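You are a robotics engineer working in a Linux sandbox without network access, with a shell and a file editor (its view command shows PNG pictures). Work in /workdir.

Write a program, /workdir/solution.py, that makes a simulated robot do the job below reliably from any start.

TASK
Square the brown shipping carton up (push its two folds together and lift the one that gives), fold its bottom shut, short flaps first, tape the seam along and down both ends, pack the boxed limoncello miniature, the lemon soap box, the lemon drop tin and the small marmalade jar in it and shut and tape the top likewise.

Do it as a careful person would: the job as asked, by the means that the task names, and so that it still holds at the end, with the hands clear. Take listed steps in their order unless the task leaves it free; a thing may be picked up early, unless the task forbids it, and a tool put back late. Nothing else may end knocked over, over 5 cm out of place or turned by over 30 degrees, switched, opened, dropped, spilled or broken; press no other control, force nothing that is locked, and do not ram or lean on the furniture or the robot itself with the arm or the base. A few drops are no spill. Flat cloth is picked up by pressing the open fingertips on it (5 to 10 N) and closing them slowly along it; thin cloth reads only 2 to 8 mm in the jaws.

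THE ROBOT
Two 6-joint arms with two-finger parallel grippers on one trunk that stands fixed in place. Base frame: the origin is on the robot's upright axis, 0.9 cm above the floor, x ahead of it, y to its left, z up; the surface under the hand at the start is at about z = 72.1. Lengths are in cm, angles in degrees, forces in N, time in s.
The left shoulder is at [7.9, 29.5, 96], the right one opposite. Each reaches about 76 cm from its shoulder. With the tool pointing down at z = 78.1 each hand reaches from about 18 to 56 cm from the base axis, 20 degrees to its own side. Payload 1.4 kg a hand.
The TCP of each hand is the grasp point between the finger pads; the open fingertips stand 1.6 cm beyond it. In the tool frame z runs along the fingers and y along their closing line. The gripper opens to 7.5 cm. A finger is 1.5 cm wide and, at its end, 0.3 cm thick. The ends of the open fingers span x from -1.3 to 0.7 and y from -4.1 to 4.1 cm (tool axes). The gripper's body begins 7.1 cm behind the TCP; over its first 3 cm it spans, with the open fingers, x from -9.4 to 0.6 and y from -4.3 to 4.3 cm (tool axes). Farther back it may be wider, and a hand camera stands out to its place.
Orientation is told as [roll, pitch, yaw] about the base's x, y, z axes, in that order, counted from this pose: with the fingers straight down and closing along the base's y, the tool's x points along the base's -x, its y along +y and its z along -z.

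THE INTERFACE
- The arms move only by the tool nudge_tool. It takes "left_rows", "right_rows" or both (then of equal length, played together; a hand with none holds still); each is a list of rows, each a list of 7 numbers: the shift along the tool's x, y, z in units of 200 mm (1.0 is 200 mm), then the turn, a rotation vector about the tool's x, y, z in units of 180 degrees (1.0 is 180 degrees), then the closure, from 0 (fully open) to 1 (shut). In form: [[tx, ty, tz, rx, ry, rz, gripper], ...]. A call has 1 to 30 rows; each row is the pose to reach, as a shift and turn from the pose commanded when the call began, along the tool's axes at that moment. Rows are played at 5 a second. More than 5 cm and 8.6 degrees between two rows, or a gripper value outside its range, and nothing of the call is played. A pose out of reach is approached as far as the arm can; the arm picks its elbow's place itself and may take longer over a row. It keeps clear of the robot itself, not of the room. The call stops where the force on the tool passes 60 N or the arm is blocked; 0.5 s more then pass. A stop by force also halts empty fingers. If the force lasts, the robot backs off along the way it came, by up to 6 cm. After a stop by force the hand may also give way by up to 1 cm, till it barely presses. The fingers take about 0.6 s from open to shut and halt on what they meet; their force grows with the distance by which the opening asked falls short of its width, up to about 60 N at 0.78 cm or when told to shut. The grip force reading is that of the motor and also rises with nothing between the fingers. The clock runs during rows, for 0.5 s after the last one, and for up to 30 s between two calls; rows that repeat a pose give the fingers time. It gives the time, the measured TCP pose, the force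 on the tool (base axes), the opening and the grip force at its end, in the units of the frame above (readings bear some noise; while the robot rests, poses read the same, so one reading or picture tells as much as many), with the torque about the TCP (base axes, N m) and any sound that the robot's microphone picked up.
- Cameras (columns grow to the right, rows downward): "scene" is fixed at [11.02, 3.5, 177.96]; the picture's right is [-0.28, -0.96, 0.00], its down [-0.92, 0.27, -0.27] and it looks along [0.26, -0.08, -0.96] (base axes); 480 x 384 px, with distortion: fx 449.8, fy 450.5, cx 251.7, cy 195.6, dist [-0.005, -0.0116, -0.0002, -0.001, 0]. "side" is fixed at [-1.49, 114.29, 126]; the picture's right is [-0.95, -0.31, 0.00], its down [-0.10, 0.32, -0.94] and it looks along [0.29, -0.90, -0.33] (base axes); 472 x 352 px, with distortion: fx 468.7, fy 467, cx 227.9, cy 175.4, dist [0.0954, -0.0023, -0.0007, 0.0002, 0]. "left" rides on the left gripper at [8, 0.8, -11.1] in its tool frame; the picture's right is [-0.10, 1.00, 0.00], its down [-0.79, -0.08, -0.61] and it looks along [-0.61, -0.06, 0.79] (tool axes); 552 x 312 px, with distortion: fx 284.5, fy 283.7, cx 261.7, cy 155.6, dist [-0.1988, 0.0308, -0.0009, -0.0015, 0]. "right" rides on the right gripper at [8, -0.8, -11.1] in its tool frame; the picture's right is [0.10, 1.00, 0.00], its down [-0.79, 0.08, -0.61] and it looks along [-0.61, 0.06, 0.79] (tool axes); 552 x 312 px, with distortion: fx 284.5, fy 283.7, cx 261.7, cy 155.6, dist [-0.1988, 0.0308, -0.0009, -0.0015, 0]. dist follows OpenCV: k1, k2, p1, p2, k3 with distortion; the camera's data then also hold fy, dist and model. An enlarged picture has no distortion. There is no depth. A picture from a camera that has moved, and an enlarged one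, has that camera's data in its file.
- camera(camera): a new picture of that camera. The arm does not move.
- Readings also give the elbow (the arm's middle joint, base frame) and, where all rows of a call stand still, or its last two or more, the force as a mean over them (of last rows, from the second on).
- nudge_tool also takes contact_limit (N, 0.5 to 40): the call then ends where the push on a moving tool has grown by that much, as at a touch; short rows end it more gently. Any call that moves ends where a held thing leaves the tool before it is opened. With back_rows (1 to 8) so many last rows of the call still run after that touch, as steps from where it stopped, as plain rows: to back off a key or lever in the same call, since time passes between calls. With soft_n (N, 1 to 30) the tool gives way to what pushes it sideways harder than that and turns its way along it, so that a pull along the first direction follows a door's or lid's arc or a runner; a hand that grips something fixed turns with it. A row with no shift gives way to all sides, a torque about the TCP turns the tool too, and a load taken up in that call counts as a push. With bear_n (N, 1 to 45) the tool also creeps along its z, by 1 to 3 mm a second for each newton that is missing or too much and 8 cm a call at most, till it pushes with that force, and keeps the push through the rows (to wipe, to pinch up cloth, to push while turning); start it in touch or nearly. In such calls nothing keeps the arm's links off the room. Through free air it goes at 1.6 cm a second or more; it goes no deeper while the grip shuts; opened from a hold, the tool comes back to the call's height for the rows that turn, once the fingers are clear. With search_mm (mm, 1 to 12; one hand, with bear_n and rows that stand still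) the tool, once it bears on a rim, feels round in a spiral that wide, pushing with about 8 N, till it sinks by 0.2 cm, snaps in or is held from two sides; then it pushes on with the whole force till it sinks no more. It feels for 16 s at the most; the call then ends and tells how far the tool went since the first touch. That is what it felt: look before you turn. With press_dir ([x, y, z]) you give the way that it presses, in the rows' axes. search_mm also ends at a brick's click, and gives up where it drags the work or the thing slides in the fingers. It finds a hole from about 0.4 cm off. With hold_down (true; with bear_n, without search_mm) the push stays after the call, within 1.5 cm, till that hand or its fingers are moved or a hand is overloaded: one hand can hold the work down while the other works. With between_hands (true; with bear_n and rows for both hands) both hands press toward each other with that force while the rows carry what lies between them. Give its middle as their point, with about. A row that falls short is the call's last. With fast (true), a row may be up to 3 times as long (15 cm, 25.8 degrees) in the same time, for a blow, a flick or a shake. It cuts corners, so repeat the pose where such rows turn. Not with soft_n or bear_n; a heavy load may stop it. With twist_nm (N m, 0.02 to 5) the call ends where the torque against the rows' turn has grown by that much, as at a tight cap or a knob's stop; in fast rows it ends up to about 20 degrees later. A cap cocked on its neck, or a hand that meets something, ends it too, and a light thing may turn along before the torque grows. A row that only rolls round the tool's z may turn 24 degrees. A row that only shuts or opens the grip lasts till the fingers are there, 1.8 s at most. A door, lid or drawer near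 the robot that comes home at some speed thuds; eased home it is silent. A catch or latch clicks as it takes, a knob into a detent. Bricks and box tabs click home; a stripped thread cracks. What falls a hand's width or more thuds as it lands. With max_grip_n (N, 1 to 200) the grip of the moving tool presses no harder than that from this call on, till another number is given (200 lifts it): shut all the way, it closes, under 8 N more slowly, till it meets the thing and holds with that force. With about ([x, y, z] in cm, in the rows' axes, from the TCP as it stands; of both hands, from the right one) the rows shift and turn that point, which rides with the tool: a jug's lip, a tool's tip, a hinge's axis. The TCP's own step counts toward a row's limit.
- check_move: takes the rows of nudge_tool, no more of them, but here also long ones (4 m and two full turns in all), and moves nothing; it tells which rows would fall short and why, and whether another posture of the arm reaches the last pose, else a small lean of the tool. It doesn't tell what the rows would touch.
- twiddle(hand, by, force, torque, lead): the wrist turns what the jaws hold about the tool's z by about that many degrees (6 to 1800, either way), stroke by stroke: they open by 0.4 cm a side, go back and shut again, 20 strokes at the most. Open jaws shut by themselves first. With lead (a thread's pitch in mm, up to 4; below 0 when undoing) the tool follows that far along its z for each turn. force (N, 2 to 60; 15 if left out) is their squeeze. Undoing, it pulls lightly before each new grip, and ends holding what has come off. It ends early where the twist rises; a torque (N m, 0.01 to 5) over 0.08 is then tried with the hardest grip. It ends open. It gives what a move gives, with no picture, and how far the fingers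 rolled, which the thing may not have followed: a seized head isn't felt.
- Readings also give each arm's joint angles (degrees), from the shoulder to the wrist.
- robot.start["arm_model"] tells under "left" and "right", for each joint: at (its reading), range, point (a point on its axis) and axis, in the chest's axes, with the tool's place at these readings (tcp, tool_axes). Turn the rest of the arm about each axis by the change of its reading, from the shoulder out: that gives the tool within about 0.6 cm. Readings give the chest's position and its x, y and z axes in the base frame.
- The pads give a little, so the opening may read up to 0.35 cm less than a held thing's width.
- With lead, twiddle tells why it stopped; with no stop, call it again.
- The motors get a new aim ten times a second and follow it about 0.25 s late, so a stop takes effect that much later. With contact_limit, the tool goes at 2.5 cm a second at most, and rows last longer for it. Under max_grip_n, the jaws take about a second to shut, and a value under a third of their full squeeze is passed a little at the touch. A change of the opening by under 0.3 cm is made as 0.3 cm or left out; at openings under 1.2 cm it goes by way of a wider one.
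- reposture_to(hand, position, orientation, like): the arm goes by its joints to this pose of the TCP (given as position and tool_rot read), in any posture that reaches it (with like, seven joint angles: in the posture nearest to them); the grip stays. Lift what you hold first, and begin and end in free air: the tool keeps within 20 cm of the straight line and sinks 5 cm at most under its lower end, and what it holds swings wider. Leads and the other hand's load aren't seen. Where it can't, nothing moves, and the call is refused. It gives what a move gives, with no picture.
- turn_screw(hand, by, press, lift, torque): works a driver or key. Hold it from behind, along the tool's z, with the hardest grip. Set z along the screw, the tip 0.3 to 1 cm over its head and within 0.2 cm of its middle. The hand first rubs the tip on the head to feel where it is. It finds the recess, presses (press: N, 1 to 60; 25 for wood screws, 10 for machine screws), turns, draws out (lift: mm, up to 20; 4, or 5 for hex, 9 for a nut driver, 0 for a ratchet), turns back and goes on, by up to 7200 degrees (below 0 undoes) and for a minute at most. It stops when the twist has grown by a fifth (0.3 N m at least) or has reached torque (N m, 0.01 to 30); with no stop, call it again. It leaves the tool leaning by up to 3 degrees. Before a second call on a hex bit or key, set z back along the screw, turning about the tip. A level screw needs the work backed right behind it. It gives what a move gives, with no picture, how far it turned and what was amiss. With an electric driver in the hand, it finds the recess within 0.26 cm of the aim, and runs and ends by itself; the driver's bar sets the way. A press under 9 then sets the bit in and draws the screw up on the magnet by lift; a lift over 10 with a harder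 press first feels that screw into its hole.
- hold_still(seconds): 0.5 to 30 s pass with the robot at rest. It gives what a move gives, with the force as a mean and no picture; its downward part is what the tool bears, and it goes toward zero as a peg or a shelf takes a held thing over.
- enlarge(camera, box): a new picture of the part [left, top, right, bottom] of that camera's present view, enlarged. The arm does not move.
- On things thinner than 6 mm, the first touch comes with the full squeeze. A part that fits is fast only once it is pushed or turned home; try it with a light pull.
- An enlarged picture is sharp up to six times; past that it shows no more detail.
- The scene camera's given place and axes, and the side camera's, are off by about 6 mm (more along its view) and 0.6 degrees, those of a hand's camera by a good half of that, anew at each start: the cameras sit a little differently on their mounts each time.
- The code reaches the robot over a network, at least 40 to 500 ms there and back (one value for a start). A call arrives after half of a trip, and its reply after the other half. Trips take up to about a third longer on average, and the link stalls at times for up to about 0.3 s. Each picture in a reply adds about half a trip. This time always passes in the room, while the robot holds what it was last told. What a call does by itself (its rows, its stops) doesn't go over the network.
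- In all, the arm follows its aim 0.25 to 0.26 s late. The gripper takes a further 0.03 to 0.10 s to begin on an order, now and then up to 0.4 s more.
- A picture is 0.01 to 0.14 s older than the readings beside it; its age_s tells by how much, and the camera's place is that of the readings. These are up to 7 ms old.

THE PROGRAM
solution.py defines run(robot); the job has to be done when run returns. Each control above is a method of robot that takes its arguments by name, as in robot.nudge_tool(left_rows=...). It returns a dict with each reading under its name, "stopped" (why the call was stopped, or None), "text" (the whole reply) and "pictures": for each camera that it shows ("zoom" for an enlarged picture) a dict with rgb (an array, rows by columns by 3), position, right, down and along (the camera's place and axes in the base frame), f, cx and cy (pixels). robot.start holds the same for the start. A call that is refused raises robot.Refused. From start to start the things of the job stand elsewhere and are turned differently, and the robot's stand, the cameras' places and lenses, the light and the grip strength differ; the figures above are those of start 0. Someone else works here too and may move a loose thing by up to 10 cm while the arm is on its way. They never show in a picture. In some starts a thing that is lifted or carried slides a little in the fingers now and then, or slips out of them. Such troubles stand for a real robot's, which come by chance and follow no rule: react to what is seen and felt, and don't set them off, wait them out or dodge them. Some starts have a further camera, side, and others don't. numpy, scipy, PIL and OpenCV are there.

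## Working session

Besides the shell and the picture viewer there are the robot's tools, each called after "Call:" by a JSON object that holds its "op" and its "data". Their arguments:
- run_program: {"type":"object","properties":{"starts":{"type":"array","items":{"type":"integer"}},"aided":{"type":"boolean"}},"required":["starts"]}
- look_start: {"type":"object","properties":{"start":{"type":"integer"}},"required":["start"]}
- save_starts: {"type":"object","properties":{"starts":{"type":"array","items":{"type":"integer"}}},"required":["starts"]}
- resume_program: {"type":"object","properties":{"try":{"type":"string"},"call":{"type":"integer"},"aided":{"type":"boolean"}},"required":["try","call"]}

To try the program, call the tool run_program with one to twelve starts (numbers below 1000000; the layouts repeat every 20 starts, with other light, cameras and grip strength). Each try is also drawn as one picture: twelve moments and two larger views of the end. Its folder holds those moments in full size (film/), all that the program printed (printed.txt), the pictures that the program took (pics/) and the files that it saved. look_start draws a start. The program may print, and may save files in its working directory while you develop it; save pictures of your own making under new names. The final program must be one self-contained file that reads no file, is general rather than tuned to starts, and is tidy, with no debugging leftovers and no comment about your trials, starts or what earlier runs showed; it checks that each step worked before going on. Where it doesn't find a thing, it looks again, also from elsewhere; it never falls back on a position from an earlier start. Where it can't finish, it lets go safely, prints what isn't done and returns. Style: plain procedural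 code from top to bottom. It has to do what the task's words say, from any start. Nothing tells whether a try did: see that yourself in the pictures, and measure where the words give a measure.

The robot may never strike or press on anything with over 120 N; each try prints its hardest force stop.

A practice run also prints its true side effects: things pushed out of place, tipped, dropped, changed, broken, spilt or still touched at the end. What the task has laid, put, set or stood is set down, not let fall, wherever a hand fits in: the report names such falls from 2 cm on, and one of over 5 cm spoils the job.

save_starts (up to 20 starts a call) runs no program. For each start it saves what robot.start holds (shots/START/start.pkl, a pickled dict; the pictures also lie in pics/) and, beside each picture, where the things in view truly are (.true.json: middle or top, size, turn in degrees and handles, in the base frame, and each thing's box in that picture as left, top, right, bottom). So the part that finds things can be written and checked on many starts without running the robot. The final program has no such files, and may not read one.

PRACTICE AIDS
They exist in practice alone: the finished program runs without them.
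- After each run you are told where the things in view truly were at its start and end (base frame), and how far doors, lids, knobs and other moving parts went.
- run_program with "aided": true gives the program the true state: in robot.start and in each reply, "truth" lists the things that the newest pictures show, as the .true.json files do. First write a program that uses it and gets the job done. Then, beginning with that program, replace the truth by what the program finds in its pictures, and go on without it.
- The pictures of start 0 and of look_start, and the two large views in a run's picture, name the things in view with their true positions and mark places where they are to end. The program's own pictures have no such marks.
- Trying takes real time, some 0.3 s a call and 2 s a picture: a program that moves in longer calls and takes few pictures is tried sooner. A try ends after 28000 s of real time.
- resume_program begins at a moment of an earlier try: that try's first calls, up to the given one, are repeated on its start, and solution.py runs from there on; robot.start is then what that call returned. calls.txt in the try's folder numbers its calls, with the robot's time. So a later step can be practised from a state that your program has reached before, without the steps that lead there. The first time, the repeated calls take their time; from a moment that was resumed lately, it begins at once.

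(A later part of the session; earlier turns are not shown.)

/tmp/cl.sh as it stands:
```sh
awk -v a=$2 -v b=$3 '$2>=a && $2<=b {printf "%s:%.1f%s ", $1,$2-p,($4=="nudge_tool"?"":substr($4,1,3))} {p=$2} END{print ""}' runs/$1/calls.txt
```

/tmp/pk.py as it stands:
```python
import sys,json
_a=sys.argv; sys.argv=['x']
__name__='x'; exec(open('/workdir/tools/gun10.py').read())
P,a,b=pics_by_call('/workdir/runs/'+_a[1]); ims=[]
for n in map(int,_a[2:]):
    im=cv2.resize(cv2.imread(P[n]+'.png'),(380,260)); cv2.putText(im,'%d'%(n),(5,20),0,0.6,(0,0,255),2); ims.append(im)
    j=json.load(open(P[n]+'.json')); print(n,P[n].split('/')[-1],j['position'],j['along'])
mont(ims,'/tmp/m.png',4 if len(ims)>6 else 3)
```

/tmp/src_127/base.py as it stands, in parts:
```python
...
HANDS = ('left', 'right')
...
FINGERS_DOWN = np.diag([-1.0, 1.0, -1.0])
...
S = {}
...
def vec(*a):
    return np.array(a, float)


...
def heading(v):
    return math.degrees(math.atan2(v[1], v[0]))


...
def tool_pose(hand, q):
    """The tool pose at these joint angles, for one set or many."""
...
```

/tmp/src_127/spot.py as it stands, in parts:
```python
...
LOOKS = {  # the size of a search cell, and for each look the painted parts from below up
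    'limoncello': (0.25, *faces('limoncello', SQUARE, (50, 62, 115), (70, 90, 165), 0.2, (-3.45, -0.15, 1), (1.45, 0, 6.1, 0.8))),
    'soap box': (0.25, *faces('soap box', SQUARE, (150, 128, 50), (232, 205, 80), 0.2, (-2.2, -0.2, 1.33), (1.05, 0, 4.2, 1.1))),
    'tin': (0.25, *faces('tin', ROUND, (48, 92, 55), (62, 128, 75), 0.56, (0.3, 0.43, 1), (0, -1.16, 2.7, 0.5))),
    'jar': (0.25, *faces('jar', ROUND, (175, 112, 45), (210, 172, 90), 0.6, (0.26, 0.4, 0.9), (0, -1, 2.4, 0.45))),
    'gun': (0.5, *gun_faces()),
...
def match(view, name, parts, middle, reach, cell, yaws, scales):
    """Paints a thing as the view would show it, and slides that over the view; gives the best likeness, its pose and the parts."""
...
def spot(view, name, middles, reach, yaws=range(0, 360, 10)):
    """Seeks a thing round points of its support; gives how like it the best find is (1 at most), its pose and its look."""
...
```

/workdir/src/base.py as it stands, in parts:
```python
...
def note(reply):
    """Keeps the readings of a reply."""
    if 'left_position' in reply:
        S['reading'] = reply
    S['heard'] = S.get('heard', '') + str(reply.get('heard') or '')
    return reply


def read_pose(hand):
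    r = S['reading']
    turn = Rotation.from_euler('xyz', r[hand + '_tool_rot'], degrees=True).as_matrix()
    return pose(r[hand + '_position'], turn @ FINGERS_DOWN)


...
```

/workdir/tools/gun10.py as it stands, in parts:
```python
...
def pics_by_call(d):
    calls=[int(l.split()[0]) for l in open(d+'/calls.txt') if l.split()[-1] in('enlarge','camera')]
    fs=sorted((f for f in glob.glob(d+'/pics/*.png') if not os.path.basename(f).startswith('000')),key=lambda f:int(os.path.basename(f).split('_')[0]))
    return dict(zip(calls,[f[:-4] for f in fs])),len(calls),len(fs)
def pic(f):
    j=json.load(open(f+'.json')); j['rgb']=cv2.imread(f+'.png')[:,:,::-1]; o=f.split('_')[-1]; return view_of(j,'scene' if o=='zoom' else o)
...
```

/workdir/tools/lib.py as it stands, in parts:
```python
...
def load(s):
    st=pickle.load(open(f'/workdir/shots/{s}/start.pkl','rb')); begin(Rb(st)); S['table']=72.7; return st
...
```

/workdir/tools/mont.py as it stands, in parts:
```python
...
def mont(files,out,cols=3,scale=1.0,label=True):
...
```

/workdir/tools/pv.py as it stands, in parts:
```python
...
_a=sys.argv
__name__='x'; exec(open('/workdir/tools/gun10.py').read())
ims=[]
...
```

View /tmp/m.png

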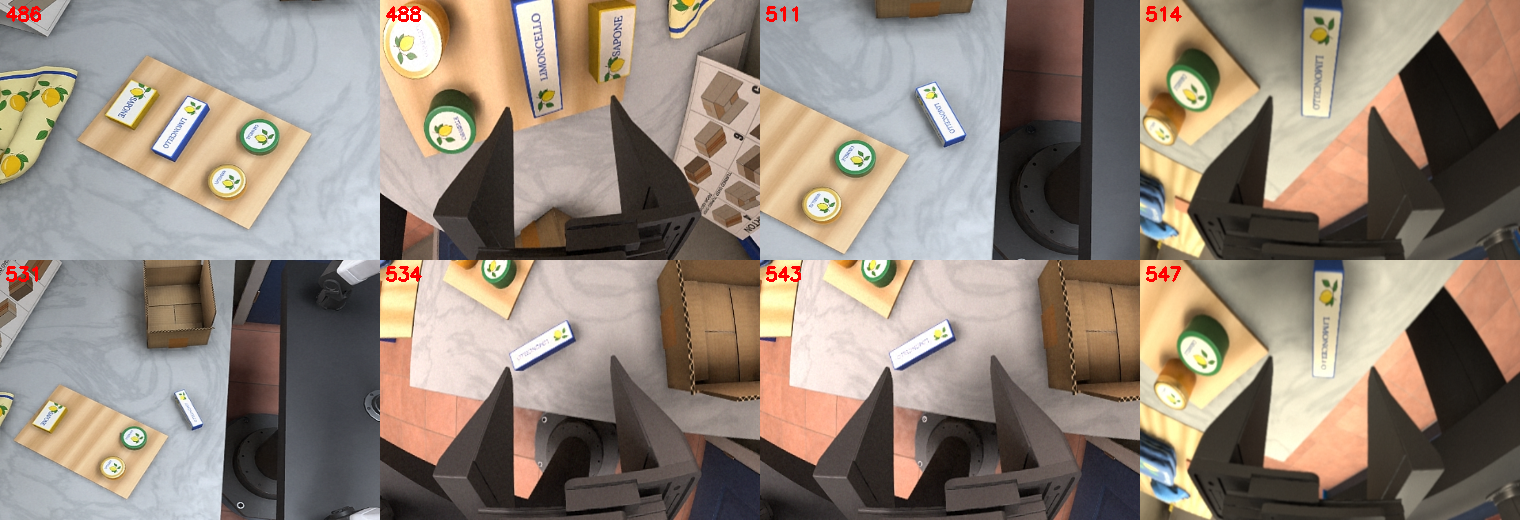

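```bash
cd /workdir && sed -n '/^def check_loads/,/^def play/p;/^def grip(/,$p' src/base.py; grep -n "def grip_force" -A3 src/base.py; grep -h "width.*true\|   grip .*/" runs/1{1[5-9],2[0-3]}_*/log.txt | cut -c1-32 | awk '/width/{w=$2;t=$4;getline; printf "%s/%s %s | ", w,t,$2}' ; grep -n "^GOODS" src/*.py
```

```text
def check_loads():
    """A thing that has only settled in the fingers is gripped again after a moment; otherwise it has slipped out."""
    for hand in filter(load_missing, HANDS):
        note(S['robot'].hold_still(seconds=1.5))
        if load_missing(hand):
            S['held'][hand], S['lost at'] = None, measured(hand)
            raise Slipped('a thing slipped out of the %s hand' % hand)


def play(paths, gaps=None, **options):
def grip(wait=3, options=None, **gaps):
    play({hand: [S['aim'][hand]] * wait for hand in gaps}, gaps, **(options or {}))


def release(hand, opening, way_out):
    """Lets the arm go slack, so that it won't jump, then opens the jaws and draws the hand away."""
    move(speed=6, **{hand: between(S['aim'][hand], measured(hand), 0.8)})
    S['held'][hand] = None
    grip(**{hand: min(opening, FULL_GAP)})
    move(speed=8, options={'max_grip_n': 200}, **{hand: list(way_out)})


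def begin(robot):
    S.clear()
    S['robot'] = robot
    note(robot.start)
    S['offsets'], S['shifts'] = dict.fromkeys(HANDS, np.zeros(6)), dict.fromkeys(HANDS, np.zeros(3))
    S['mounts'] = {camera: np.eye(4) for camera in HANDS + ('scene',)}
    S['sent'] = {hand: read_pose(hand) for hand in HANDS}
    S['aim'] = {hand: measured(hand) for hand in HANDS}
    S['gap'] = {hand: FULL_GAP for hand in HANDS}
    S['held'] = {hand: None for hand in HANDS}
    S.update(things={}, poses={}, sizes={}, looks={}, folds={}, table=BENCH_HEIGHT, taped=None, slippery=False, leeway=1.6)

316:def grip_force(hand):
317-    return S['reading'][hand + '_finger_force']
318-
319-
4.07/4.07 4.01/5 | 3.61/3.63 3.59/7 | 3.67/3.63 3.59/7 | 3.95/3.93 3.84/9 | 3.95/3.93 3.87/8 | 3.97/3.93 3.84/12 | 3.83/3.83 3.77/7 | 3.87/3.83 3.77/7 | 3.98/4.00 3.91/7 | 4.01/4.00 3.91/7 | 3.87/3.90 3.88/7 | 3.91/3.90 3.84/7 | 3.80/3.73 3.84/10 | 3.71/3.73 3.79/7 | 3.69/3.73 3.66/8 | 3.73/3.73 3.66/10 | 3.80/3.57 7.49/0 | 3.50/3.57 3.46/11 | 3.80/3.57 3.47/10 | 3.57/3.57 3.47/10 | 3.59/3.57 3.81/10 | src/spot.py:3:GOODS = {'limoncello': vec(11.4, 3.8, 3.8), 'soap box': vec(7.9, 5.0, 3.0), 'tin': vec(5.6, 5.6, 3.0), 'jar': vec(5.2, 5.2, 4.1)}
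```

Call:
{"op": "save_starts", "data": {"starts": [211]}}

```text
shots/211: start.pkl, pics/000_scene.true.json, pics/000_right.true.json, pics/000_left.true.json, pics/000_side.true.json
```

```bash
cd /workdir && python3 - <<'E'
import json,glob
for s in (211,11):
  for f in glob.glob(f'shots/{s}/pics/*scene*.true.json')+glob.glob(f'shots/{s}/*scene*.true.json'):
    j=json.load(open(f))
    for t in (j if isinstance(j,list) else j.get('things',j)):
        if 'limon' in str(t): print(s,t)
E
cat tools/gun10.py | head -40; sed -n '/^def load_missing/,/^def check_loads/p' src/base.py; grep -n "^ALIKE" -A2 src/*.py
```

```text
211 {'name': 'boxed limoncello miniature', 'centre': [59.7, 12.3, 75.3], 'size': [10.7, 3.5, 3.5], 'yaw': 71.0, 'tilt': 0, 'foot_top_z': [73.5, 77.0], 'box': [155, 254, 195, 307]}
11 {'name': 'boxed limoncello miniature', 'centre': [59.7, 12.4, 75.3], 'size': [10.7, 3.5, 3.5], 'yaw': 71.0, 'tilt': 0, 'foot_top_z': [73.5, 77.0], 'box': [153, 209, 192, 233]}
"""all views in which the program sought the gun: best match, handle colour"""
exec(open('/workdir/tools/lib.py').read())
import json
def pics_by_call(d):
    calls=[int(l.split()[0]) for l in open(d+'/calls.txt') if l.split()[-1] in('enlarge','camera')]
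    fs=sorted((f for f in glob.glob(d+'/pics/*.png') if not os.path.basename(f).startswith('000')),key=lambda f:int(os.path.basename(f).split('_')[0]))
    return dict(zip(calls,[f[:-4] for f in fs])),len(calls),len(fs)
def pic(f):
    j=json.load(open(f+'.json')); j['rgb']=cv2.imread(f+'.png')[:,:,::-1]; o=f.split('_')[-1]; return view_of(j,'scene' if o=='zoom' else o)
def state_at(d,n,log):
    sight(min(glob.glob(d+'/sight_*'),key=lambda f:abs(int(f[-8:-4])-n))); S['reading']=[r for k,r,a in log if k<=n][-1]
if __name__=='__main__':
    d='/workdir/runs/'+sys.argv[1]; P,a,b=pics_by_call(d); log=pickle.load(open(d+'/log.pkl','rb')); print(a,b); ims=[]
    for n in map(int,sys.argv[2:]):
        state_at(d,n,log); v=apart_from(pic(P[n]),'gun'); sc,G,parts=spot(v,'gun',[on_bench(S['poses']['gun'][:3,3])],15)
        px=project(v,at(G,[p.mean(0) for _,p in parts]))[0]
        print(n,P[n][-9:],'%.2f'%sc,fm(G[:2,3]),'%.0f'%heading(G[:3,0]),sample(v['hidden'],px,1),sample(v['warmth'],px)[0],np.median(v['warmth']))
        im=draw(v,[(pose((0,0,0)),vec(1,1,1))])
        for p in px: cv2.circle(im,tuple(p.astype(int)),4,(0,0,255),1)
        ims.append(im)
    mont(ims,'/tmp/m%s.png'%sys.argv[1][-3:],3)
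def load_missing(hand):
    return S['held'][hand] is not None and min(gap(hand), grip_force(hand)) < 1.2


def check_loads():
src/survey.py:5:ALIKE = {'flat carton': 0.45, 'gun': 0.55, **dict.fromkeys(GOODS, 0.58)}
src/survey.py-6-
src/survey.py-7-
```

View /workdir/runs/127_start212/film.png

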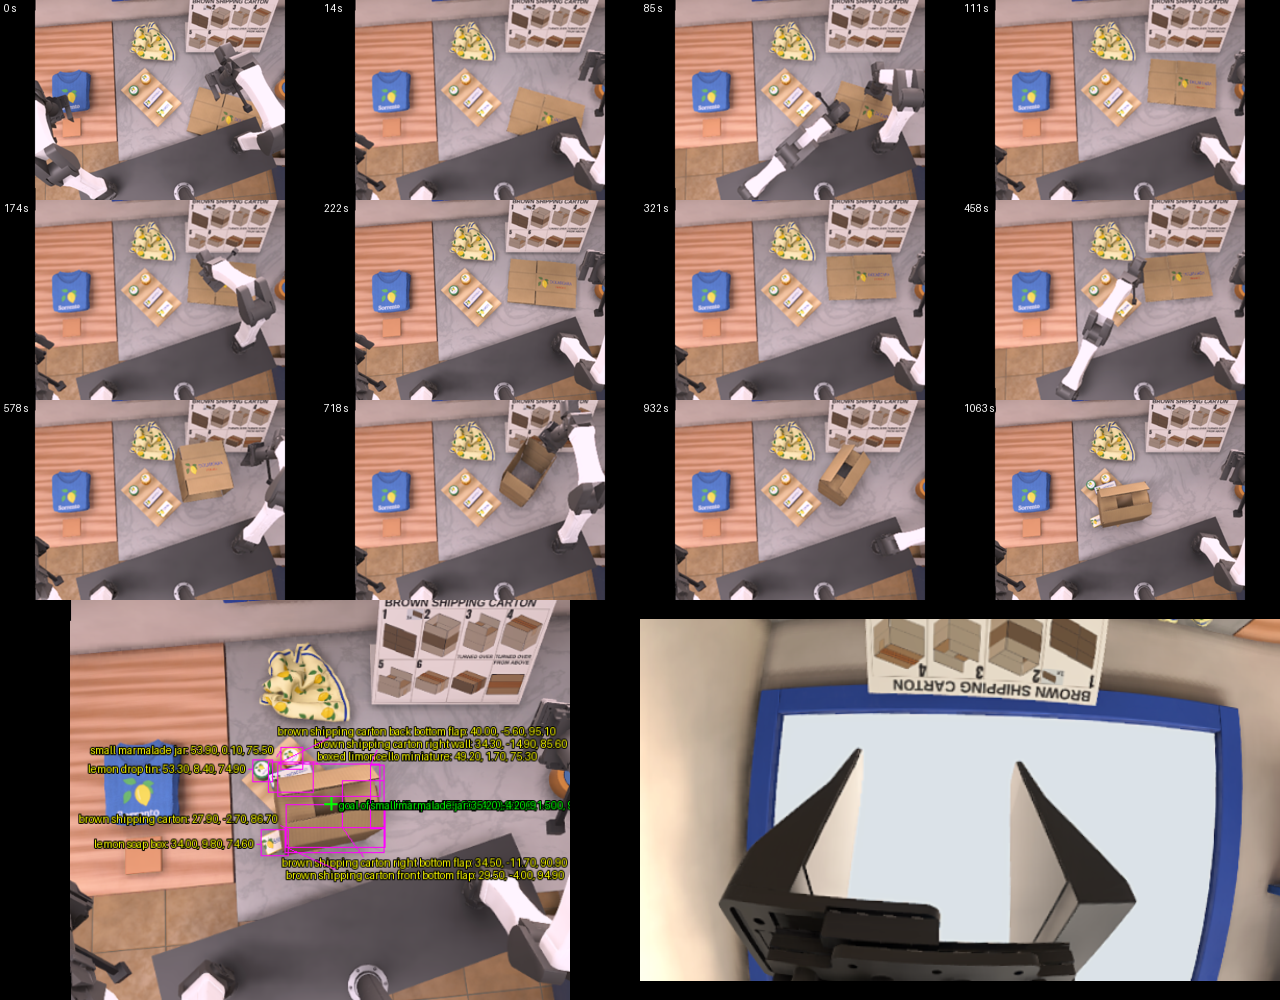

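View /workdir/runs/127_start219/film.png

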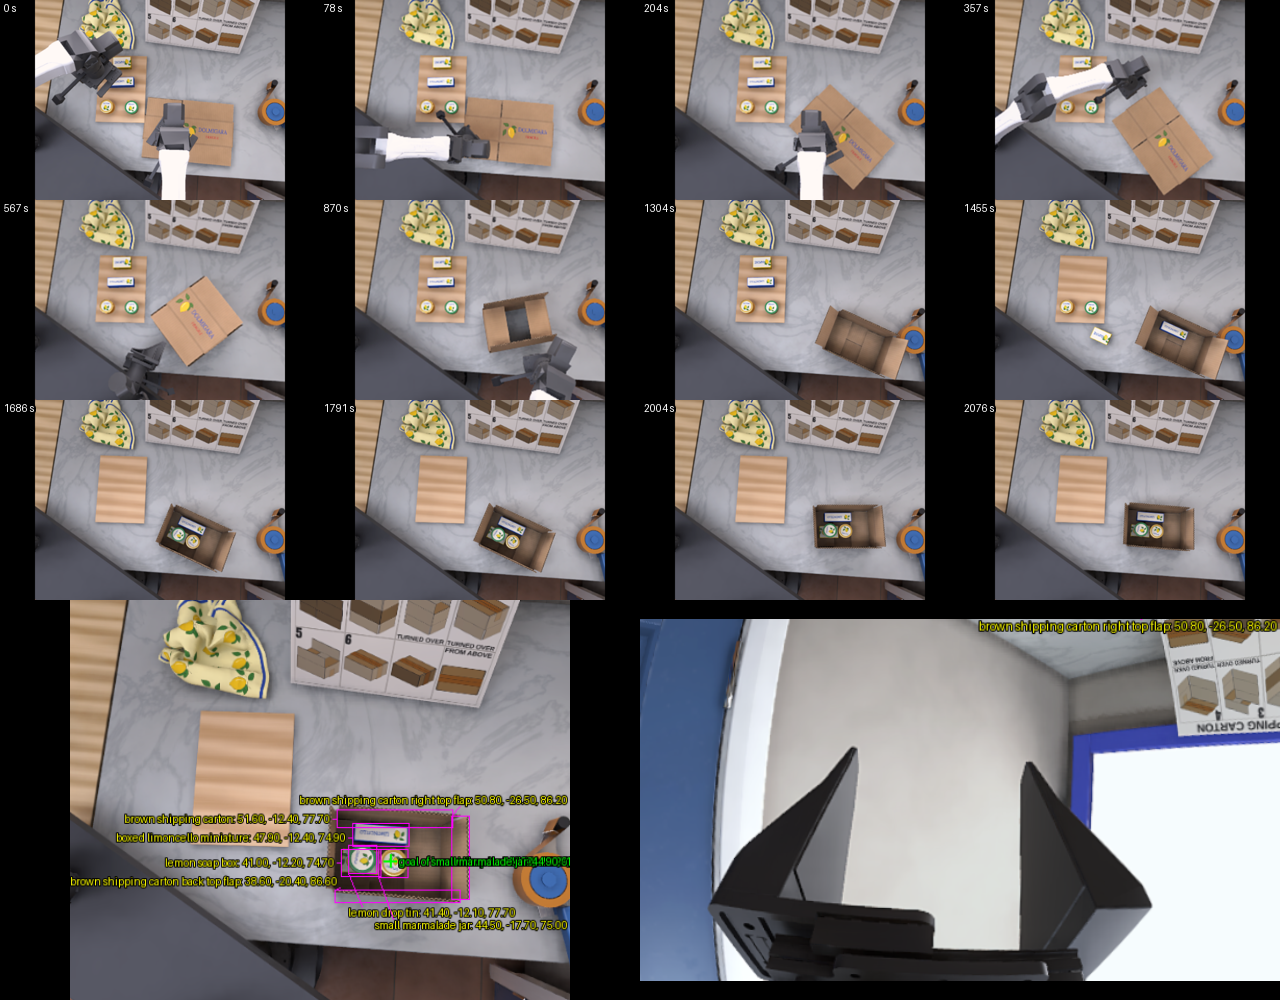

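```bash
cd /workdir && grep -v '#dev' src/close.py; sed -n '/^def see_carton/,/^def /p;/^def push_flaps/,/^def /p' src/handle.py | grep -v '#dev'; grep -n "^def " src/handle.py | tr '\n' ' '; bash /tmp/cl.sh 127_start219 1640 2080;  bash /tmp/cl.sh 127_start212 920 1070
```

```text
# ---------------------------------------------------------------- shutting an end

def taping_place(end):
    """A place for the carton where the gun has a clear run over it, passing just in front of the left arm that holds it."""
    places = grid_of(range(32, 56), range(-36, -3), (4, 7))
    away = places[:, :2] - FEET['left'][:2]
    places[:, 2] += np.degrees(np.arctan2(away[:, 1], away[:, 0]))
    gun = [(25, 0, 17), (-34, 0, 12) if end == 'bottom' else (19, 0, 8)]
    merit = roominess(places, np.vstack([STANDING_OUTLINE, gun]), [0] * len(STANDING_OUTLINE) + [50, 50])
    merit -= np.maximum(np.linalg.norm(away, axis=1) - 60, 0) / 3 + np.linalg.norm((places - (45, -15, -46)) / (12, 12, 20), axis=1)
    stations = [gun_over(end, *place) for place in ((-3 - END_WALL, -4), (-END_WALL, 1), (END_WALL, 1), (END_WALL, -LEGS[end]))] + [cutting(end, 26)]
    paths = standing(end, places)[:, None] @ inv(S['carton']) @ stations @ GUN_GRIP
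    return places[choose('right', paths, merit, 4, opening=GUN_HANDLE, boxes=boxes_but('carton', 'gun'), partner=False)[0]]


def free_place(liked, leeway):
    """The place for the carton that is nearest to the liked one and leaves it room."""
    places = liked + grid_of(range(-12, 13), range(-20, 21), range(-12, 13, 4))
    return places[np.argmax(roominess(places) - np.linalg.norm((places - liked) / leeway, axis=1))]


def least_fold(flaps):
    return min(S['folds'].get(flap, 0) for flap in flaps)


def fold_short_flaps(end, angle):
    """Bends the two flaps a little, each by itself, and then pushes both in so far; if they jam, one after the other."""
    flaps, jammed = [(wall, end) for wall in SHORT], False
    enough = dict.fromkeys(flaps, resting_angle(angle) - 13)
    for _ in range(8):
        flap, (propped, _) = sorted(flaps, key=lambda f: least_fold([f]) - enough[f])
        if least_fold([flap]) > enough[flap]:
            return
        if least_fold([flap]) < 13:
            bend(flap)
        elif push_flaps(SHORT, end, angle, propped if jammed else None):
            enough.update(dict.fromkeys([flap] if jammed else flaps, 42))
        else:
            jammed = True
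        see_carton(flaps=[f for f in flaps if not 35 < least_fold([f]) < 50])
    raise Failed('the short %s flaps do not stay folded' % end)


def fold_long_flaps(end):
    """Pushes the more upright flap down, or the other one first if it jams."""
    jammed = None
    for _ in range(8):
        wall, propped = sorted(LONG, key=lambda w: least_fold([(w, end)]))
        if least_fold([(wall, end)]) > 38:
            return
        if wall == jammed and least_fold([(propped, end)]) <= 38:
            wall, propped = propped, wall
        jammed = None if push_flaps(LONG, end, 88, propped) else wall
        see_carton(flaps=[(wall, end), (propped, end)])
    raise Failed('the long %s flaps do not stay folded' % end)


def shut_bottom():
    stand_carton('bottom')
    if least_fold([(wall, 'bottom') for wall in LONG]) < 13:
        shift_carton('bottom', taping_place('bottom'))
        fold_short_flaps('bottom', 118)
        for wall in SHORT:
            crease((wall, 'bottom'), 158)
            see_carton()
        shift_carton('bottom', taping_place('bottom'))
    fold_long_flaps('bottom')


def shut_top():
    """The goods leave room to crease only one short flap; the other is held down while the first long flap goes over it."""
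    for _ in range(3):
        if least_fold([('front', 'top')]) < 13:
            shift_carton('top', free_place(vec(42, -18, -83), (4, 6, 8)))
            fold_short_flaps('top', 108)
            springy = SHORT[:1] if crease(('right', 'top'), 158) else SHORT
            see_carton()
            for wall, angle in zip(springy, (52, 60)):
                bend_over(('front', 'top'), angle, (wall, 'top'))
                see_carton(flaps=[('front', 'top')])
    if least_fold([('back', 'top')]) < 13:
        shift_carton('top', taping_place('top'))
    fold_long_flaps('top')


def tape_end(end):
    """Tapes the seam, unless a whole run of the gun has been heard already, and looks whether the tape holds."""
    if S['taped'] != end:
        if least_fold([(wall, end) for wall in LONG]) == 90 and not tape_shows(end):
            see_carton(flaps=[(wall, end) for wall in LONG])
        shift_carton(end, taping_place(end), 2.5)
        fold_long_flaps(end)
        take_gun()
        S['taped'] = end if tape_seam(end) else None
        park('left')
        lay_gun()
        see_carton()
    if not (S['taped'] and tape_shows(end)):
        S['taped'] = None
        raise Failed('the tape does not hold the %s shut' % end)
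def see_carton(spread=1.5, angle_spread=2.0, flaps=()):
    """Finds the carton again, first as it should or may well be and then anywhere near, with its squareness and these flaps' angles."""
    park(*HANDS)
    guesses, dice = S.pop('outcomes', [(S['carton'], S['angle'])]), np.random.default_rng(0)
    likely, expected = guesses[0]
    view = look('scene', likely[:3, 3], 26)
    fits = [fit_carton(view, (*guess, S['folds']), spread, angle_spread, flaps) for guess in guesses]
    if max(share for share, _ in fits) < 0.55:
        middle = brownest_place(look(), likely[:3, 3])
        view = look('scene', middle, 26)
        axis = likely[:3, 0] * np.sign(np.cross(UP, middle - likely[:3, 3]) @ likely[:3, 0])
        for wide in np.linspace(0, 1, 50) ** 0.5:
            for K, angle in guesses + [(turned(likely, middle, axis, 90 if wide < 0.85 else -90), expected)] * int(wide > 0.6):
                K = pose(middle + 2.5 * wide * dice.normal(size=3), rot(UP, 35 * wide * dice.normal()) @ K[:3, :3])
                fits.append(fit_carton(view, (K, angle * (1 + wide * dice.normal() / 6), S['folds']), 3, angle_spread + 8, flaps))
            if max(share for share, _ in fits) > max(0.42, 0.7 - 0.5 * wide):
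                break
    share, (K, angle, folds) = max(fits, key=lambda fit: fit[0])
    if share < 0.32:
        raise Failed('the carton is not to be seen')
    for flap in flaps:
        folds[flap] = max((folds[flap], *np.linspace(0, folds[flap] - 12 * np.sign(folds[flap]), 20)),
                          key=lambda a: agreement(view, (K, angle, {**folds, flap: a})) + 3 * (a == folds[flap]))
    note_carton(K, angle, folds)


def surroundings(states, handled=()):
def push_flaps(walls, end, angle, propped=None):
    """The closed fingers push two opposite flaps in or out, or one while the other's wall is propped; tells whether they gave.

    A short flap and its prop are pushed near the carton's two sharp corners, which squares it and lets the flap pass the long walls."""
    squaring, sense, most = propped in SHORT, np.sign(angle), 14 if propped else 9
    walls = dict(zip(HANDS, sorted(walls, key=lambda wall: -panels(S['carton'])[wall][0][1, 3])))
    flaps = {hand: (wall, end) for hand, wall in walls.items() if wall != propped}
    now = {hand: S['folds'].get(flaps.get(hand), 0.0) for hand in HANDS}

    def points(hand, first, last, count):
        if hand not in flaps:
            return [flap_point((propped, end), 0, 5.5 * squaring, -2, sense * (1 if count > 1 else 5))] * count
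        return [flap_point(flaps[hand], a, 2.5 * squaring, np.interp(a, (-10, 10, 60, 95), (4.8, 5.8, 5.8, 4.8)), sense)
                for a in np.linspace(first, last, count)]

    def directions(hand, done):
        """The way through the flap and the way along it to its edge."""
        flap = walls[hand], end
        F = panels(S['carton'], S['angle'], {flap: (hand in flaps) * np.interp(done, (0, 1), (now[hand] - 10 * sense, angle))})[flap][0]
        return np.array([sense * F[:3, 2], ENDS[end] * F[:3, 1]])

    states = [(S['carton'], S['angle'], {**S['folds'], **{flap: now[hand] + t * (angle - now[hand]) for hand, flap in flaps.items()}})
              for t in (0, *np.linspace(0, 1, 6))]
    turns = slanted(range(0, 360, 15), (8, 16, 24, 32, 40, 48, 56, 64), range(0, 360, 20))
    paths = {hand: placed(points(hand, now[hand] - 22 * sense, 0, 1) + points(hand, now[hand], angle, 6), turns) for hand in HANDS}
    liking = {hand: -2 * turns[:, 2, 2] - 3 * np.clip(turns[:, :, 0] @ directions(hand, 0.2)[0] - 0.2, 0, 0.3) for hand in HANDS}
    paths = choose_pair(paths, liking, opening=0.1, touching=True, **surroundings(states, flaps.values()))
    for hand in HANDS:
        travel(hand, paths[hand][0], 0.1)
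    count, push, k = 5 + int(max(abs(angle - now[hand]) for hand in flaps) / 9), dict.fromkeys(flaps, np.zeros(2)), 0
    ways = {hand: points(hand, now[hand] - 10 * sense, angle, count) for hand in HANDS}
    for _ in range(5 * count):
        i = min(k, count - 1)
        frames = {hand: directions(hand, i / (count - 1)) for hand in HANDS}
        forces = {hand: push[hand] @ frames[hand] for hand in flaps}
        for hand in walls.keys() - flaps:
            forces[hand] = frames[hand][0] * max(-forces[other(hand)] @ frames[hand][0], squaring * push[other(hand)][0])
        move(speed=6, **{hand: pressing(hand, placed(ways[hand][i], paths[hand][0, :3, :3]), (forces[hand], TIP)) for hand in HANDS})
        short = {hand: frames[hand] @ (ways[hand][i] - at(measured(hand), TIP)) for hand in flaps}
        k += all(short[hand][0] <= 0.7 and (abs(short[hand][1]) < 1.2 or abs(push[hand][1]) == 6) for hand in flaps)
        if k == count + 2 or any(short[hand][0] > 0.7 and push[hand][0] == most for hand in flaps):
            break
        for hand, (behind, low) in short.items():
            push[hand] = np.clip(push[hand] * (1, 0.9) + (2.5 * behind, 2 * (low - np.clip(low, -0.4, 0.4))), (0, -6), (most, 6))
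    reached = {hand: np.interp(k, (1, count), (now[hand] - 10 * sense, angle)) for hand in flaps}
    rest = {hand: sense * max(sense * now[hand], sense * resting_angle(reached[hand])) for hand in flaps}
    move(speed=8, **{hand: list(placed(points(hand, reached[hand], rest[hand] - 20 * sense, 8), paths[hand][0, :3, :3]))
                     if hand in flaps else paths[hand][0] for hand in HANDS})
    note_carton(S['carton'], S['angle'], {**S['folds'], **{flap: rest[hand] for hand, flap in flaps.items()}})
    park(*HANDS)
    return k >= count


def crease(flap, angle):
8:def resting(K, angle=90.0, folds=None): 14:def standing(end, place): 19:def carton_place(): 23:def roominess(places, points=STANDING_OUTLINE, overhang=0): 29:def fit_carton(view, guess, spread, angle_spread, flaps): 42:def agreement(view, state): 49:def brownest_place(view, near): 62:def see_carton(spread=1.5, angle_spread=2.0, flaps=()): 91:def surroundings(states, handled=()): 99:def flap_grips(flap, bent=0.0): 107:def carton_way(K, goal, lift): 120:def plan_carry(K, goal, flaps, opening): 144:def carry_carton(goals, flaps): 166:def slide_carton(goal): 182:def shift_carton(end, place, leeway=1.0): 194:def gripping(turns, push): 199:def lay_carton(): 230:def stand_carton(end): 248:def flap_point(flap, angle, along, radius, side=1.0): 253:def best_hand(paths, bonus=0.0, enough=2.0, hands=HANDS, **settings): 261:def with_flap(flap, angle): 265:def bend_paths(flap, angle): 275:def bend_along(hand, path): 286:def bend(flap): 299:def bend_over(flap, angle, short): 322:def resting_angle(angle): 327:def push_flaps(walls, end, angle, propped=None): 383:def crease(flap, angle): 412:def seam_point(end, along, rise=0.0): 841:4.0 842:0.1enl 843:5.3 844:1.5 845:1.8 846:5.0 847:1.8 848:1.4 849:1.2 850:1.5 851:3.4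 852:0.1enl 853:3.9 854:1.4 855:1.9 856:5.8 857:1.8 858:1.4 859:1.3 860:1.4 861:3.0 862:0.1enl 863:0.4cam 864:0.1enl 865:6.6 866:1.4 867:1.8 868:3.4 869:1.8 870:1.4 871:1.2 872:1.7 873:3.4 874:0.1enl 875:0.3cam 876:0.2enl 877:5.7 878:1.5 879:1.8 880:4.2 881:2.1 882:1.4 883:1.2 884:1.4 885:3.1 886:0.1enl 887:0.3cam 888:0.2enl 889:6.4 890:1.4 891:1.8 892:3.4 893:1.8 894:1.4 895:1.2 896:1.5 897:3.0 898:0.1enl 899:0.3cam 900:0.2enl 901:9.0 902:3.0 903:1.1 904:1.0 905:0.8 906:0.8 907:0.1che 908:0.8 909:0.2che 910:0.9 911:0.1che 912:1.0 913:0.1che 914:1.0 915:0.1che 916:1.0 917:0.1che 918:0.8 919:0.2che 920:2.9 921:1.4 922:5.0 923:1.5 924:2.8 925:0.1enl 926:0.3cam 927:0.2enl 928:8.7 929:3.0 930:1.1 931:0.8 932:0.8 933:0.8 934:0.8 935:1.0 936:1.3 937:0.1che 938:1.0 939:0.1che 940:1.0 941:0.1che 942:1.0 943:0.1che 944:0.8 945:0.2che 946:3.4 947:1.4 948:5.0 949:1.7 950:2.8 951:0.1enl 952:0.3cam 953:0.2enl 954:8.8 955:3.1 956:1.0 957:0.8 958:0.8 959:0.9 960:1.0 961:1.0 962:0.1che 963:1.0 964:0.1che 965:1.0 966:0.1che 967:1.0 968:0.2che 969:0.7 970:0.2che 971:3.4 972:1.4 973:5.0 974:1.5 975:2.8 976:0.1enl 977:0.3cam 978:0.2enl 979:3.7 980:1.4 981:0.8 982:0.8 983:1.4 984:0.8 985:0.1enl 986:0.4cam 987:0.1enl 988:6.5 989:1.6 990:2.0 991:0.8 992:0.8 993:1.0 994:0.8 995:0.8 996:0.9 997:0.8 998:0.8 999:0.8 1000:0.8 1001:1.0 1002:1.6 1003:1.4 1004:1.9 1005:3.2 1006:0.1enl 1007:0.3cam 1008:0.2enl 1009:19.6 1010:1.6 1011:2.0 1012:0.8 1013:1.6 1014:1.5 1015:1.6 1016:6.1 1017:0.0enl 1018:0.5cam 1019:0.2enl 1020:24.8 1021:4.3 1022:1.0 1023:1.5 1024:1.0 1025:0.9 1026:1.0 1027:1.2 1028:1.0 1029:1.2 1030:0.8 1031:0.9 1032:1.0 1033:1.1 1034:0.9 1035:0.9 1036:0.8 1037:0.8 1038:0.9 1039:0.9 1040:0.8 1041:0.8 1042:2.3 1043:2.9 1044:4.6 1045:2.7 1046:4.4 1047:0.1enl 1048:0.3cam 1049:0.2enl 1050:21.3 1051:2.4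 1052:2.4 1053:1.2 1054:2.1 1055:1.4 1056:3.0 1057:0.1enl 1058:0.3cam 1059:0.2enl 1060:13.2 1061:1.4 1062:0.8 1063:0.8 1064:1.2 1065:0.8 1066:0.1enl 1067:1.2 1068:1.4 1069:0.8 1070:0.8 1071:1.2 1072:0.9 1073:0.1enl 1074:1.1 1075:1.4 1076:0.9 1077:0.8 1078:1.2 1079:0.8 1080:0.1enl 1081:1.1 1082:1.4 1083:0.8 1084:0.9 1085:1.2 1086:0.8 1087:0.1enl 1088:0.3cam 1089:0.2enl 
387:6.5 388:5.3 389:0.1cam 390:4.3 391:2.1 392:2.5 393:6.6 394:2.2 395:2.6 396:2.7 397:1.8 398:1.1 399:7.0 400:2.0 401:1.7 402:2.5 403:1.2 404:1.3 405:1.2 406:1.5 407:1.2 408:1.3 409:2.1 410:1.7 411:1.7 412:0.1che 413:4.0 414:0.6che 415:2.2 416:5.5 417:1.2 418:1.9 419:1.6 420:1.5 421:1.4 422:1.5 423:1.5 424:1.4 425:1.5 426:1.4 427:1.4 428:1.5 429:1.6 430:4.3 431:1.9 432:2.2 433:3.1 434:1.4 435:2.1 436:2.0 437:1.3 438:5.5 439:7.5 440:5.6 441:4.3 442:0.8 443:1.5 444:1.6 445:1.6 446:5.3 447:0.1enl 448:0.4cam 449:0.2enl 
```

```bash
cd /workdir && grep -E "enlarge|camera" runs/127_start219/calls.txt | awk '$1>815 && $1<845{printf "%s ",$1}'; python3 /tmp/pk.py 127_start219 842 852 862 874 925 1006 >/dev/null; sed -n '29,60p;248,252p;265,297p' src/handle.py | grep -v '#dev'
```

```text
842 def fit_carton(view, guess, spread, angle_spread, flaps):
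    """How well the carton fits a view when it is about in this state (pose, angle, folds), and its state then."""
    K, angle, folds = guess

    def state(v):
        bent = {**folds, **dict(zip(flaps, v[4:]))}
        return resting(shifted(turned(K, K[:3, 3], UP, v[2]), (*v[:2], 0)), v[3], bent), v[3], bent

    found, share, _ = fit_edges(lambda v: (list(panels(*state(v)).values()), [view['pose']]), [0, 0, 0, angle] + [folds.get(flap, 0) for flap in flaps],
                                [spread, spread, 4 * spread, angle_spread] + [15] * len(flaps), [view], (45, 20, 8, 3, 2))
    return share * (found[3] < 96), state(found)


def agreement(view, state):
    """By how much the carton's edges that show in a view outweigh those that don't."""
    boxes = list(panels(*state).values())
    which, local, normal, cues = edge_marks(view, view['pose'], boxes)
    return (edge_scores(view, project(view, mark_places(boxes, which, local))[0], normal, cues, 1.5).max(1) - 0.42).sum()


def brownest_place(view, near):
    """The middle of the largest patch of card round a point."""
    hidden = view['hidden'].copy()
    for T, half in boxes_but('carton'):
        paint(hidden, view, at(T, CUBE * (half + 1.5)))
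    away = np.linalg.norm((MAP - near)[..., :2], axis=-1)
    seen = (from_above(view, hidden, near[2], 1) == 0) & (MAP @ S['edge'][0] > S['edge'][1]) & (away < 40)
    warmth = from_above(view, view['warmth'], near[2])
    card = np.where(seen, warmth > np.percentile(warmth[seen], 30) + 0.12, 0.1)
    amount = ndimage.gaussian_filter(card, 9 / MAP_CELL) - (away / 100) ** 2
    return MAP.reshape(-1, 3)[amount.argmax()] + near[2] * UP

def flap_point(flap, angle, along, radius, side=1.0):
    """A point just off the outer face (with side -1, the inner one) of a flap that stands at this angle."""
    return at(panels(S['carton'], S['angle'], {flap: angle})[flap][0], (along, ENDS[flap[1]] * (radius - FLAP / 2), -0.48 * side))


def bend_paths(flap, angle):
    """The ways for a hand to take a flap and bend it, how they are liked, and the carton's states along them."""
    now, rest = S['folds'].get(flap, 0.0), resting_angle(angle)
    states = [with_flap(flap, a) for a in (now, *np.linspace(now, angle, 5), rest, rest)]
    turns = [panels(*state)[flap][0] @ inv(panels(*states[0])[flap][0]) @ S['carton'] for state in states]
    grips = flap_grips(flap)
    paths = [[T @ shifted(G, 4.5 * out * (k in (0, 7))) for k, T in enumerate(turns)] for G, out, _ in grips]
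    return np.array(paths), np.array([liking / 3 for _, _, liking in grips]), states


def bend_along(hand, path):
    travel(hand, path[0], FLAP_GAP)
    move(speed=6, **{hand: path[1]})
    grip(wait=5, **{hand: 0})
    move(speed=6, turn_speed=25, wait=2, **{hand: list(path[2:6])})
    move(speed=6, turn_speed=25, **{hand: path[6]})
    grip(**{hand: FLAP_GAP})
    move(speed=8, **{hand: path[7]})


def bend(flap):
    """A hand takes a flap by its faces and turns it in about its crease, as far as there is room."""
    for angle in (60, 53, 46):
        paths, bonus, states = bend_paths(flap, angle)
        hand, k, merit = best_hand(paths, bonus, opening=FLAP_GAP, **surroundings(states))
        if merit > bonus[k] - 1:
            break
    bend_along(hand, paths[k])
    note_carton(*states[-1])
    park(hand)
```

View /tmp/m.png

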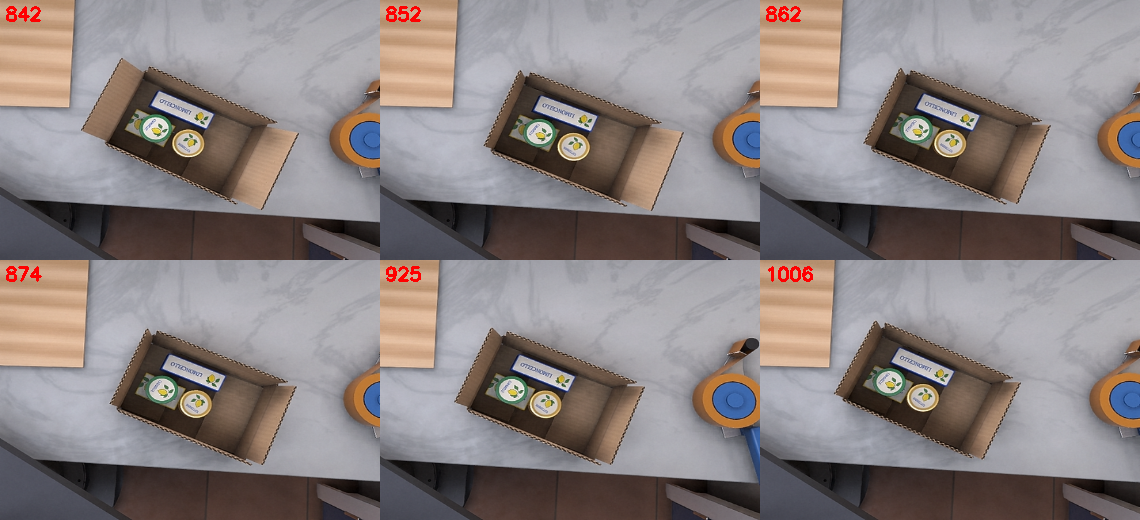

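```bash
cd /workdir && grep -E "enlarge|camera" runs/127_start212/calls.txt | awk '$1>375{printf "%s ",$1}'; echo; python3 - <<'E'
import sys,json
sys.argv=['x']
__name__='x'; exec(open('/workdir/tools/gun10.py').read())
P,a,b=pics_by_call('/workdir/runs/127_start212'); ims=[]
ns=[n for n in P if 370<n<387][-3:]
for n in [ns[0],ns[1],447,449]:
    im=cv2.resize(cv2.imread(P[n]+'.png'),(600,450)); cv2.putText(im,'%d'%(n),(5,20),0,0.6,(0,0,255),2); ims.append(im)
mont(ims[1:],'/tmp/m.png',3)
E
for r in runs/1[12]*_start{12,32,112,152}; do [ -f $r/log.txt ] && echo $r && grep -E "^   (hold|tape|seam)|Trouble" $r/log.txt | cut -c1-110; done; echo; grep -hE "^   (hold)" runs/12[12]_*/log.txt | awk '{printf "%s ",$4}'; echo; bash /tmp/cl.sh 125_start192 760 1030; bash /tmp/cl.sh 125_start192 1680 1880
```

```text
382 383 386 389 447 448 449 
runs/117_start112
runs/118_start112
runs/116_start152
   hold 2.9 share 0.68 aim 14.7 real 7.8 (61 52 55 23 96 5)
   hold 2.0 share 0.80 aim 10.7 real 4.9 (41 63 44 27 33 -28)
   tape 4 9 3 True 26 6.3
   seam (0.7 0.7 0.7 0.7 0.7 0.7 0.7 0.7 0.6)
   hold 2.9 share 0.73 aim 14.3 real 6.2 (56 59 55 20 93 3)
   hold 2.1 share 0.79 aim 8.6 real 4.9 (38 65 54 14 47 7)
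   tape 4 9 3 True 26 6.3
   seam (0.7 0.7 0.7 0.7 0.6 0.6 0.6 0.6 0.5)
runs/118_start152

0.83 1.00 0.82 0.93 0.83 1.00 0.83 0.98 0.83 1.00 0.84 0.96 0.83 1.00 0.84 1.00 0.83 0.95 0.81 0.88 0.84 1.00 0.85 1.00 0.84 1.00 0.85 1.00 0.84 1.00 0.84 1.00 0.85 0.92 0.84 1.00 0.83 0.99 0.84 1.00 
338:4.4 339:2.2 340:2.6 341:6.8 342:2.1 343:2.8 344:2.8 345:2.0 346:1.2 347:7.1 348:1.7 349:2.8 350:1.5 351:1.3 352:1.4 353:1.6 354:1.4 355:1.4 356:2.2 357:2.0 358:1.6 359:0.2che 360:4.2 361:0.7che 362:2.8 363:5.6 364:1.5 365:3.6 366:1.2 367:1.6 368:1.7 369:1.8 370:1.6 371:5.8 372:7.2 373:2.6 374:2.3hol 375:0.7 376:1.3 377:1.7 378:0.9 379:1.1 380:1.6 381:1.0 382:5.4 383:0.2enl 384:0.5enl 385:2.8enl 386:0.3enl 387:1.3enl 388:7.4 389:0.3cam 390:4.5 391:2.1 392:2.6 393:6.4 394:2.2 395:2.5 396:2.6 397:2.2 398:1.4 399:7.1 400:0.9 401:1.8 402:2.2 403:1.3 404:1.4 405:1.4 406:1.4 407:1.4 408:1.4 409:2.5 410:1.2 411:0.3che 412:4.2 413:0.9che 414:2.2 415:5.6 416:1.6 417:1.5 418:1.6 419:1.6 420:1.6 421:1.6 422:1.6 423:1.6 424:1.5 425:1.6 426:1.6 427:1.6 428:0.3che 429:1.7 430:0.3che 431:3.5 432:0.4che 433:1.9 434:0.3che 435:1.4 436:0.3che 437:1.4 438:1.4 439:0.2che 440:3.8 441:2.8 442:0.3che 443:3.7 444:1.9 445:5.5 446:7.5 447:3.8 448:4.3 449:1.0 450:1.7 451:1.8 452:1.5 453:5.2 454:0.3enl 455:0.5enl 
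803:7.6 804:0.2cam 805:4.8 806:2.2 807:2.6 808:6.8 809:1.0 810:2.2 811:2.8 812:2.8 813:2.2 814:1.1 815:7.3 816:4.8 817:1.5 818:2.4 819:1.4 820:1.3 821:1.4 822:1.4 823:1.4 824:2.4 825:1.2 826:0.3che 827:4.4 828:0.6che 829:2.2 830:6.0 831:1.6 832:1.6 833:1.8 834:1.5 835:1.6 836:1.6 837:1.6 838:1.6 839:1.5 840:1.6 841:1.6 842:1.6 843:1.8 844:0.3che 845:4.0 846:1.8 847:1.4 848:1.3 849:4.1 850:2.6 851:0.3che 852:4.0 853:1.6 854:6.2 855:7.3 856:1.8 857:4.4 858:1.0 859:1.7 860:1.8 861:1.8 862:5.4 863:0.2enl 864:0.5enl 865:0.5enl 866:6.6 867:0.3cam 868:10.4 869:5.0 870:1.0 871:1.3 872:1.2 873:1.0 874:0.9 875:1.0 876:1.1 877:0.9 878:1.6 879:1.5 880:1.8 881:4.4 882:0.2enl 883:3.4 884:1.6 885:0.9 886:1.0 887:1.4 888:1.0 
```

View /tmp/m.png

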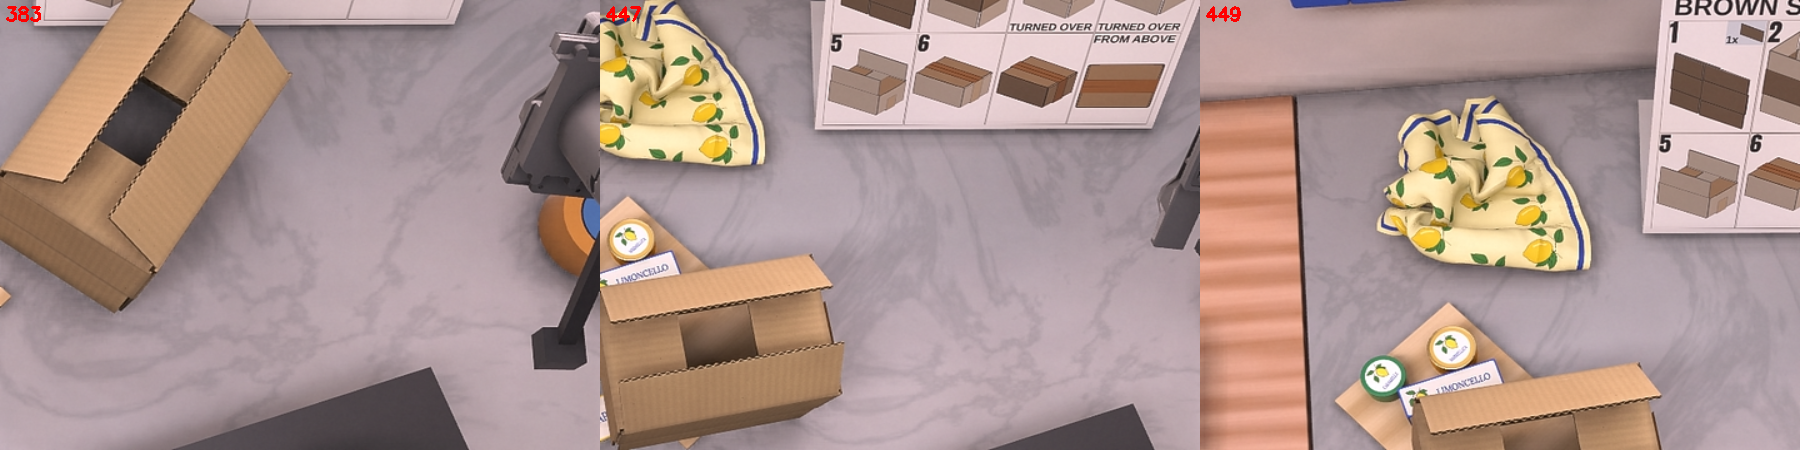

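```bash
cd /workdir && diff -rq src /tmp/src_127; cat > /tmp/t6.py <<'E'
import sys,json
sys.argv=['x']
__name__='x'; exec(open('/workdir/tools/gun10.py').read())
P,a,b=pics_by_call('/workdir/runs/127_start211'); load(211); S['table']=72.65
for h in HANDS:
    T=tool_pose(h,vec(-25,-25,85,70,90,0)); S['reading'][h+'_position']=list(T[:3,3]); S['reading'][h+'_tool_rot']=list(Rotation.from_matrix(T[:3,:3]@FINGERS_DOWN).as_euler('xyz',degrees=True))
name='limoncello'
for n,p in ((486,(59.7,12.3,73.5)),(512,(35,2,72.65)),(545,(35,2,72.65)),(577,(35,2,72.65)),(534,(35,2,72.65))):
    v=pic(P[n]); v['hidden'][:]=0; sc,G,parts=spot(v,name,[vec(*p)],8)
    scales=np.arange(0.9,1.111,0.015)
    scores=[match(v,name,parts,G[:3,3],0.5,0.05,heading(G[:3,0])+vec(-1,0,1),[s])[0] for s in scales]
    k=np.clip(np.argmax(scores),3,11); a,b,_=np.polyfit(scales[k-3:k+4],scores[k-3:k+4],2)
    print(n,'%.2f'%sc,fm(G[:2,3]),[q is parts for q in LOOKS[name][1:]].index(True),np.ptp(parts[0][1],axis=0),fm(scores,2),'a %.1f'%a,'%.2f'%(3.8*1.012*-b/2/a))
E
python3 /tmp/t6.py; sed -n '/^def resting_angle/,/^def push/p' src/handle.py | head -4; sed -n '/^def flap_grips/,/^def carton_way/p' src/handle.py
```

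```text
486 0.82 (61.2 10.6) 0 [11.4  3.8  3.8] (0.82 0.85 0.86 0.84 0.79 0.73 0.68 0.64 0.62 0.60 0.57 0.55 0.53 0.51 0.49) a -41.6 3.55
512 0.63 (37.9 0.8) 0 [11.4  3.8  3.8] (0.64 0.66 0.67 0.65 0.60 0.56 0.52 0.49 0.47 0.45 0.44 0.42 0.40 0.38 0.35) a -33.7 3.55
545 0.51 (37.8 0.8) 0 [11.4  3.8  3.8] (0.49 0.52 0.52 0.51 0.49 0.45 0.42 0.39 0.38 0.37 0.36 0.34 0.32 0.30 0.28) a -27.2 3.57
577 0.52 (37.7 0.8) 0 [11.4  3.8  3.8] (0.49 0.52 0.53 0.51 0.49 0.46 0.42 0.40 0.38 0.37 0.35 0.34 0.32 0.29 0.27) a -27.5 3.57
534 0.66 (36.7 3.1) 0 [11.4  3.8  3.8] (0.69 0.67 0.67 0.66 0.66 0.65 0.63 0.61 0.60 0.58 0.56 0.55 0.53 0.52 0.50) a -3.0 3.31
def resting_angle(angle):
    """How far a flap stays bent after it has been bent so far."""
    return 0.6 * angle - 5 * np.sign(angle)

def flap_grips(flap, bent=0.0):
    """Tool poses, in the carton's frame, that hold a flap by its faces, the way out from it and how they are liked."""
    F, half = panels(np.eye(4), S['angle'], {flap: S['folds'].get(flap, 0) + bent})[flap]
    out = vec(0, ENDS[flap[1]], 0)
    return [(F @ placed(out * (FLAP / 2 - 2.8) + (along * (half[0] - 2.5), 0, 0), rot(UP, slant) @ axes(-out, (side, 0, 0))), F[:3, :3] @ out,
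             -abs(along) - abs(slant) / 60) for along in np.linspace(-1, 1, 7) for slant in range(-80, 81, 10) for side in (1, -1)]


def carton_way(K, goal, lift):
```

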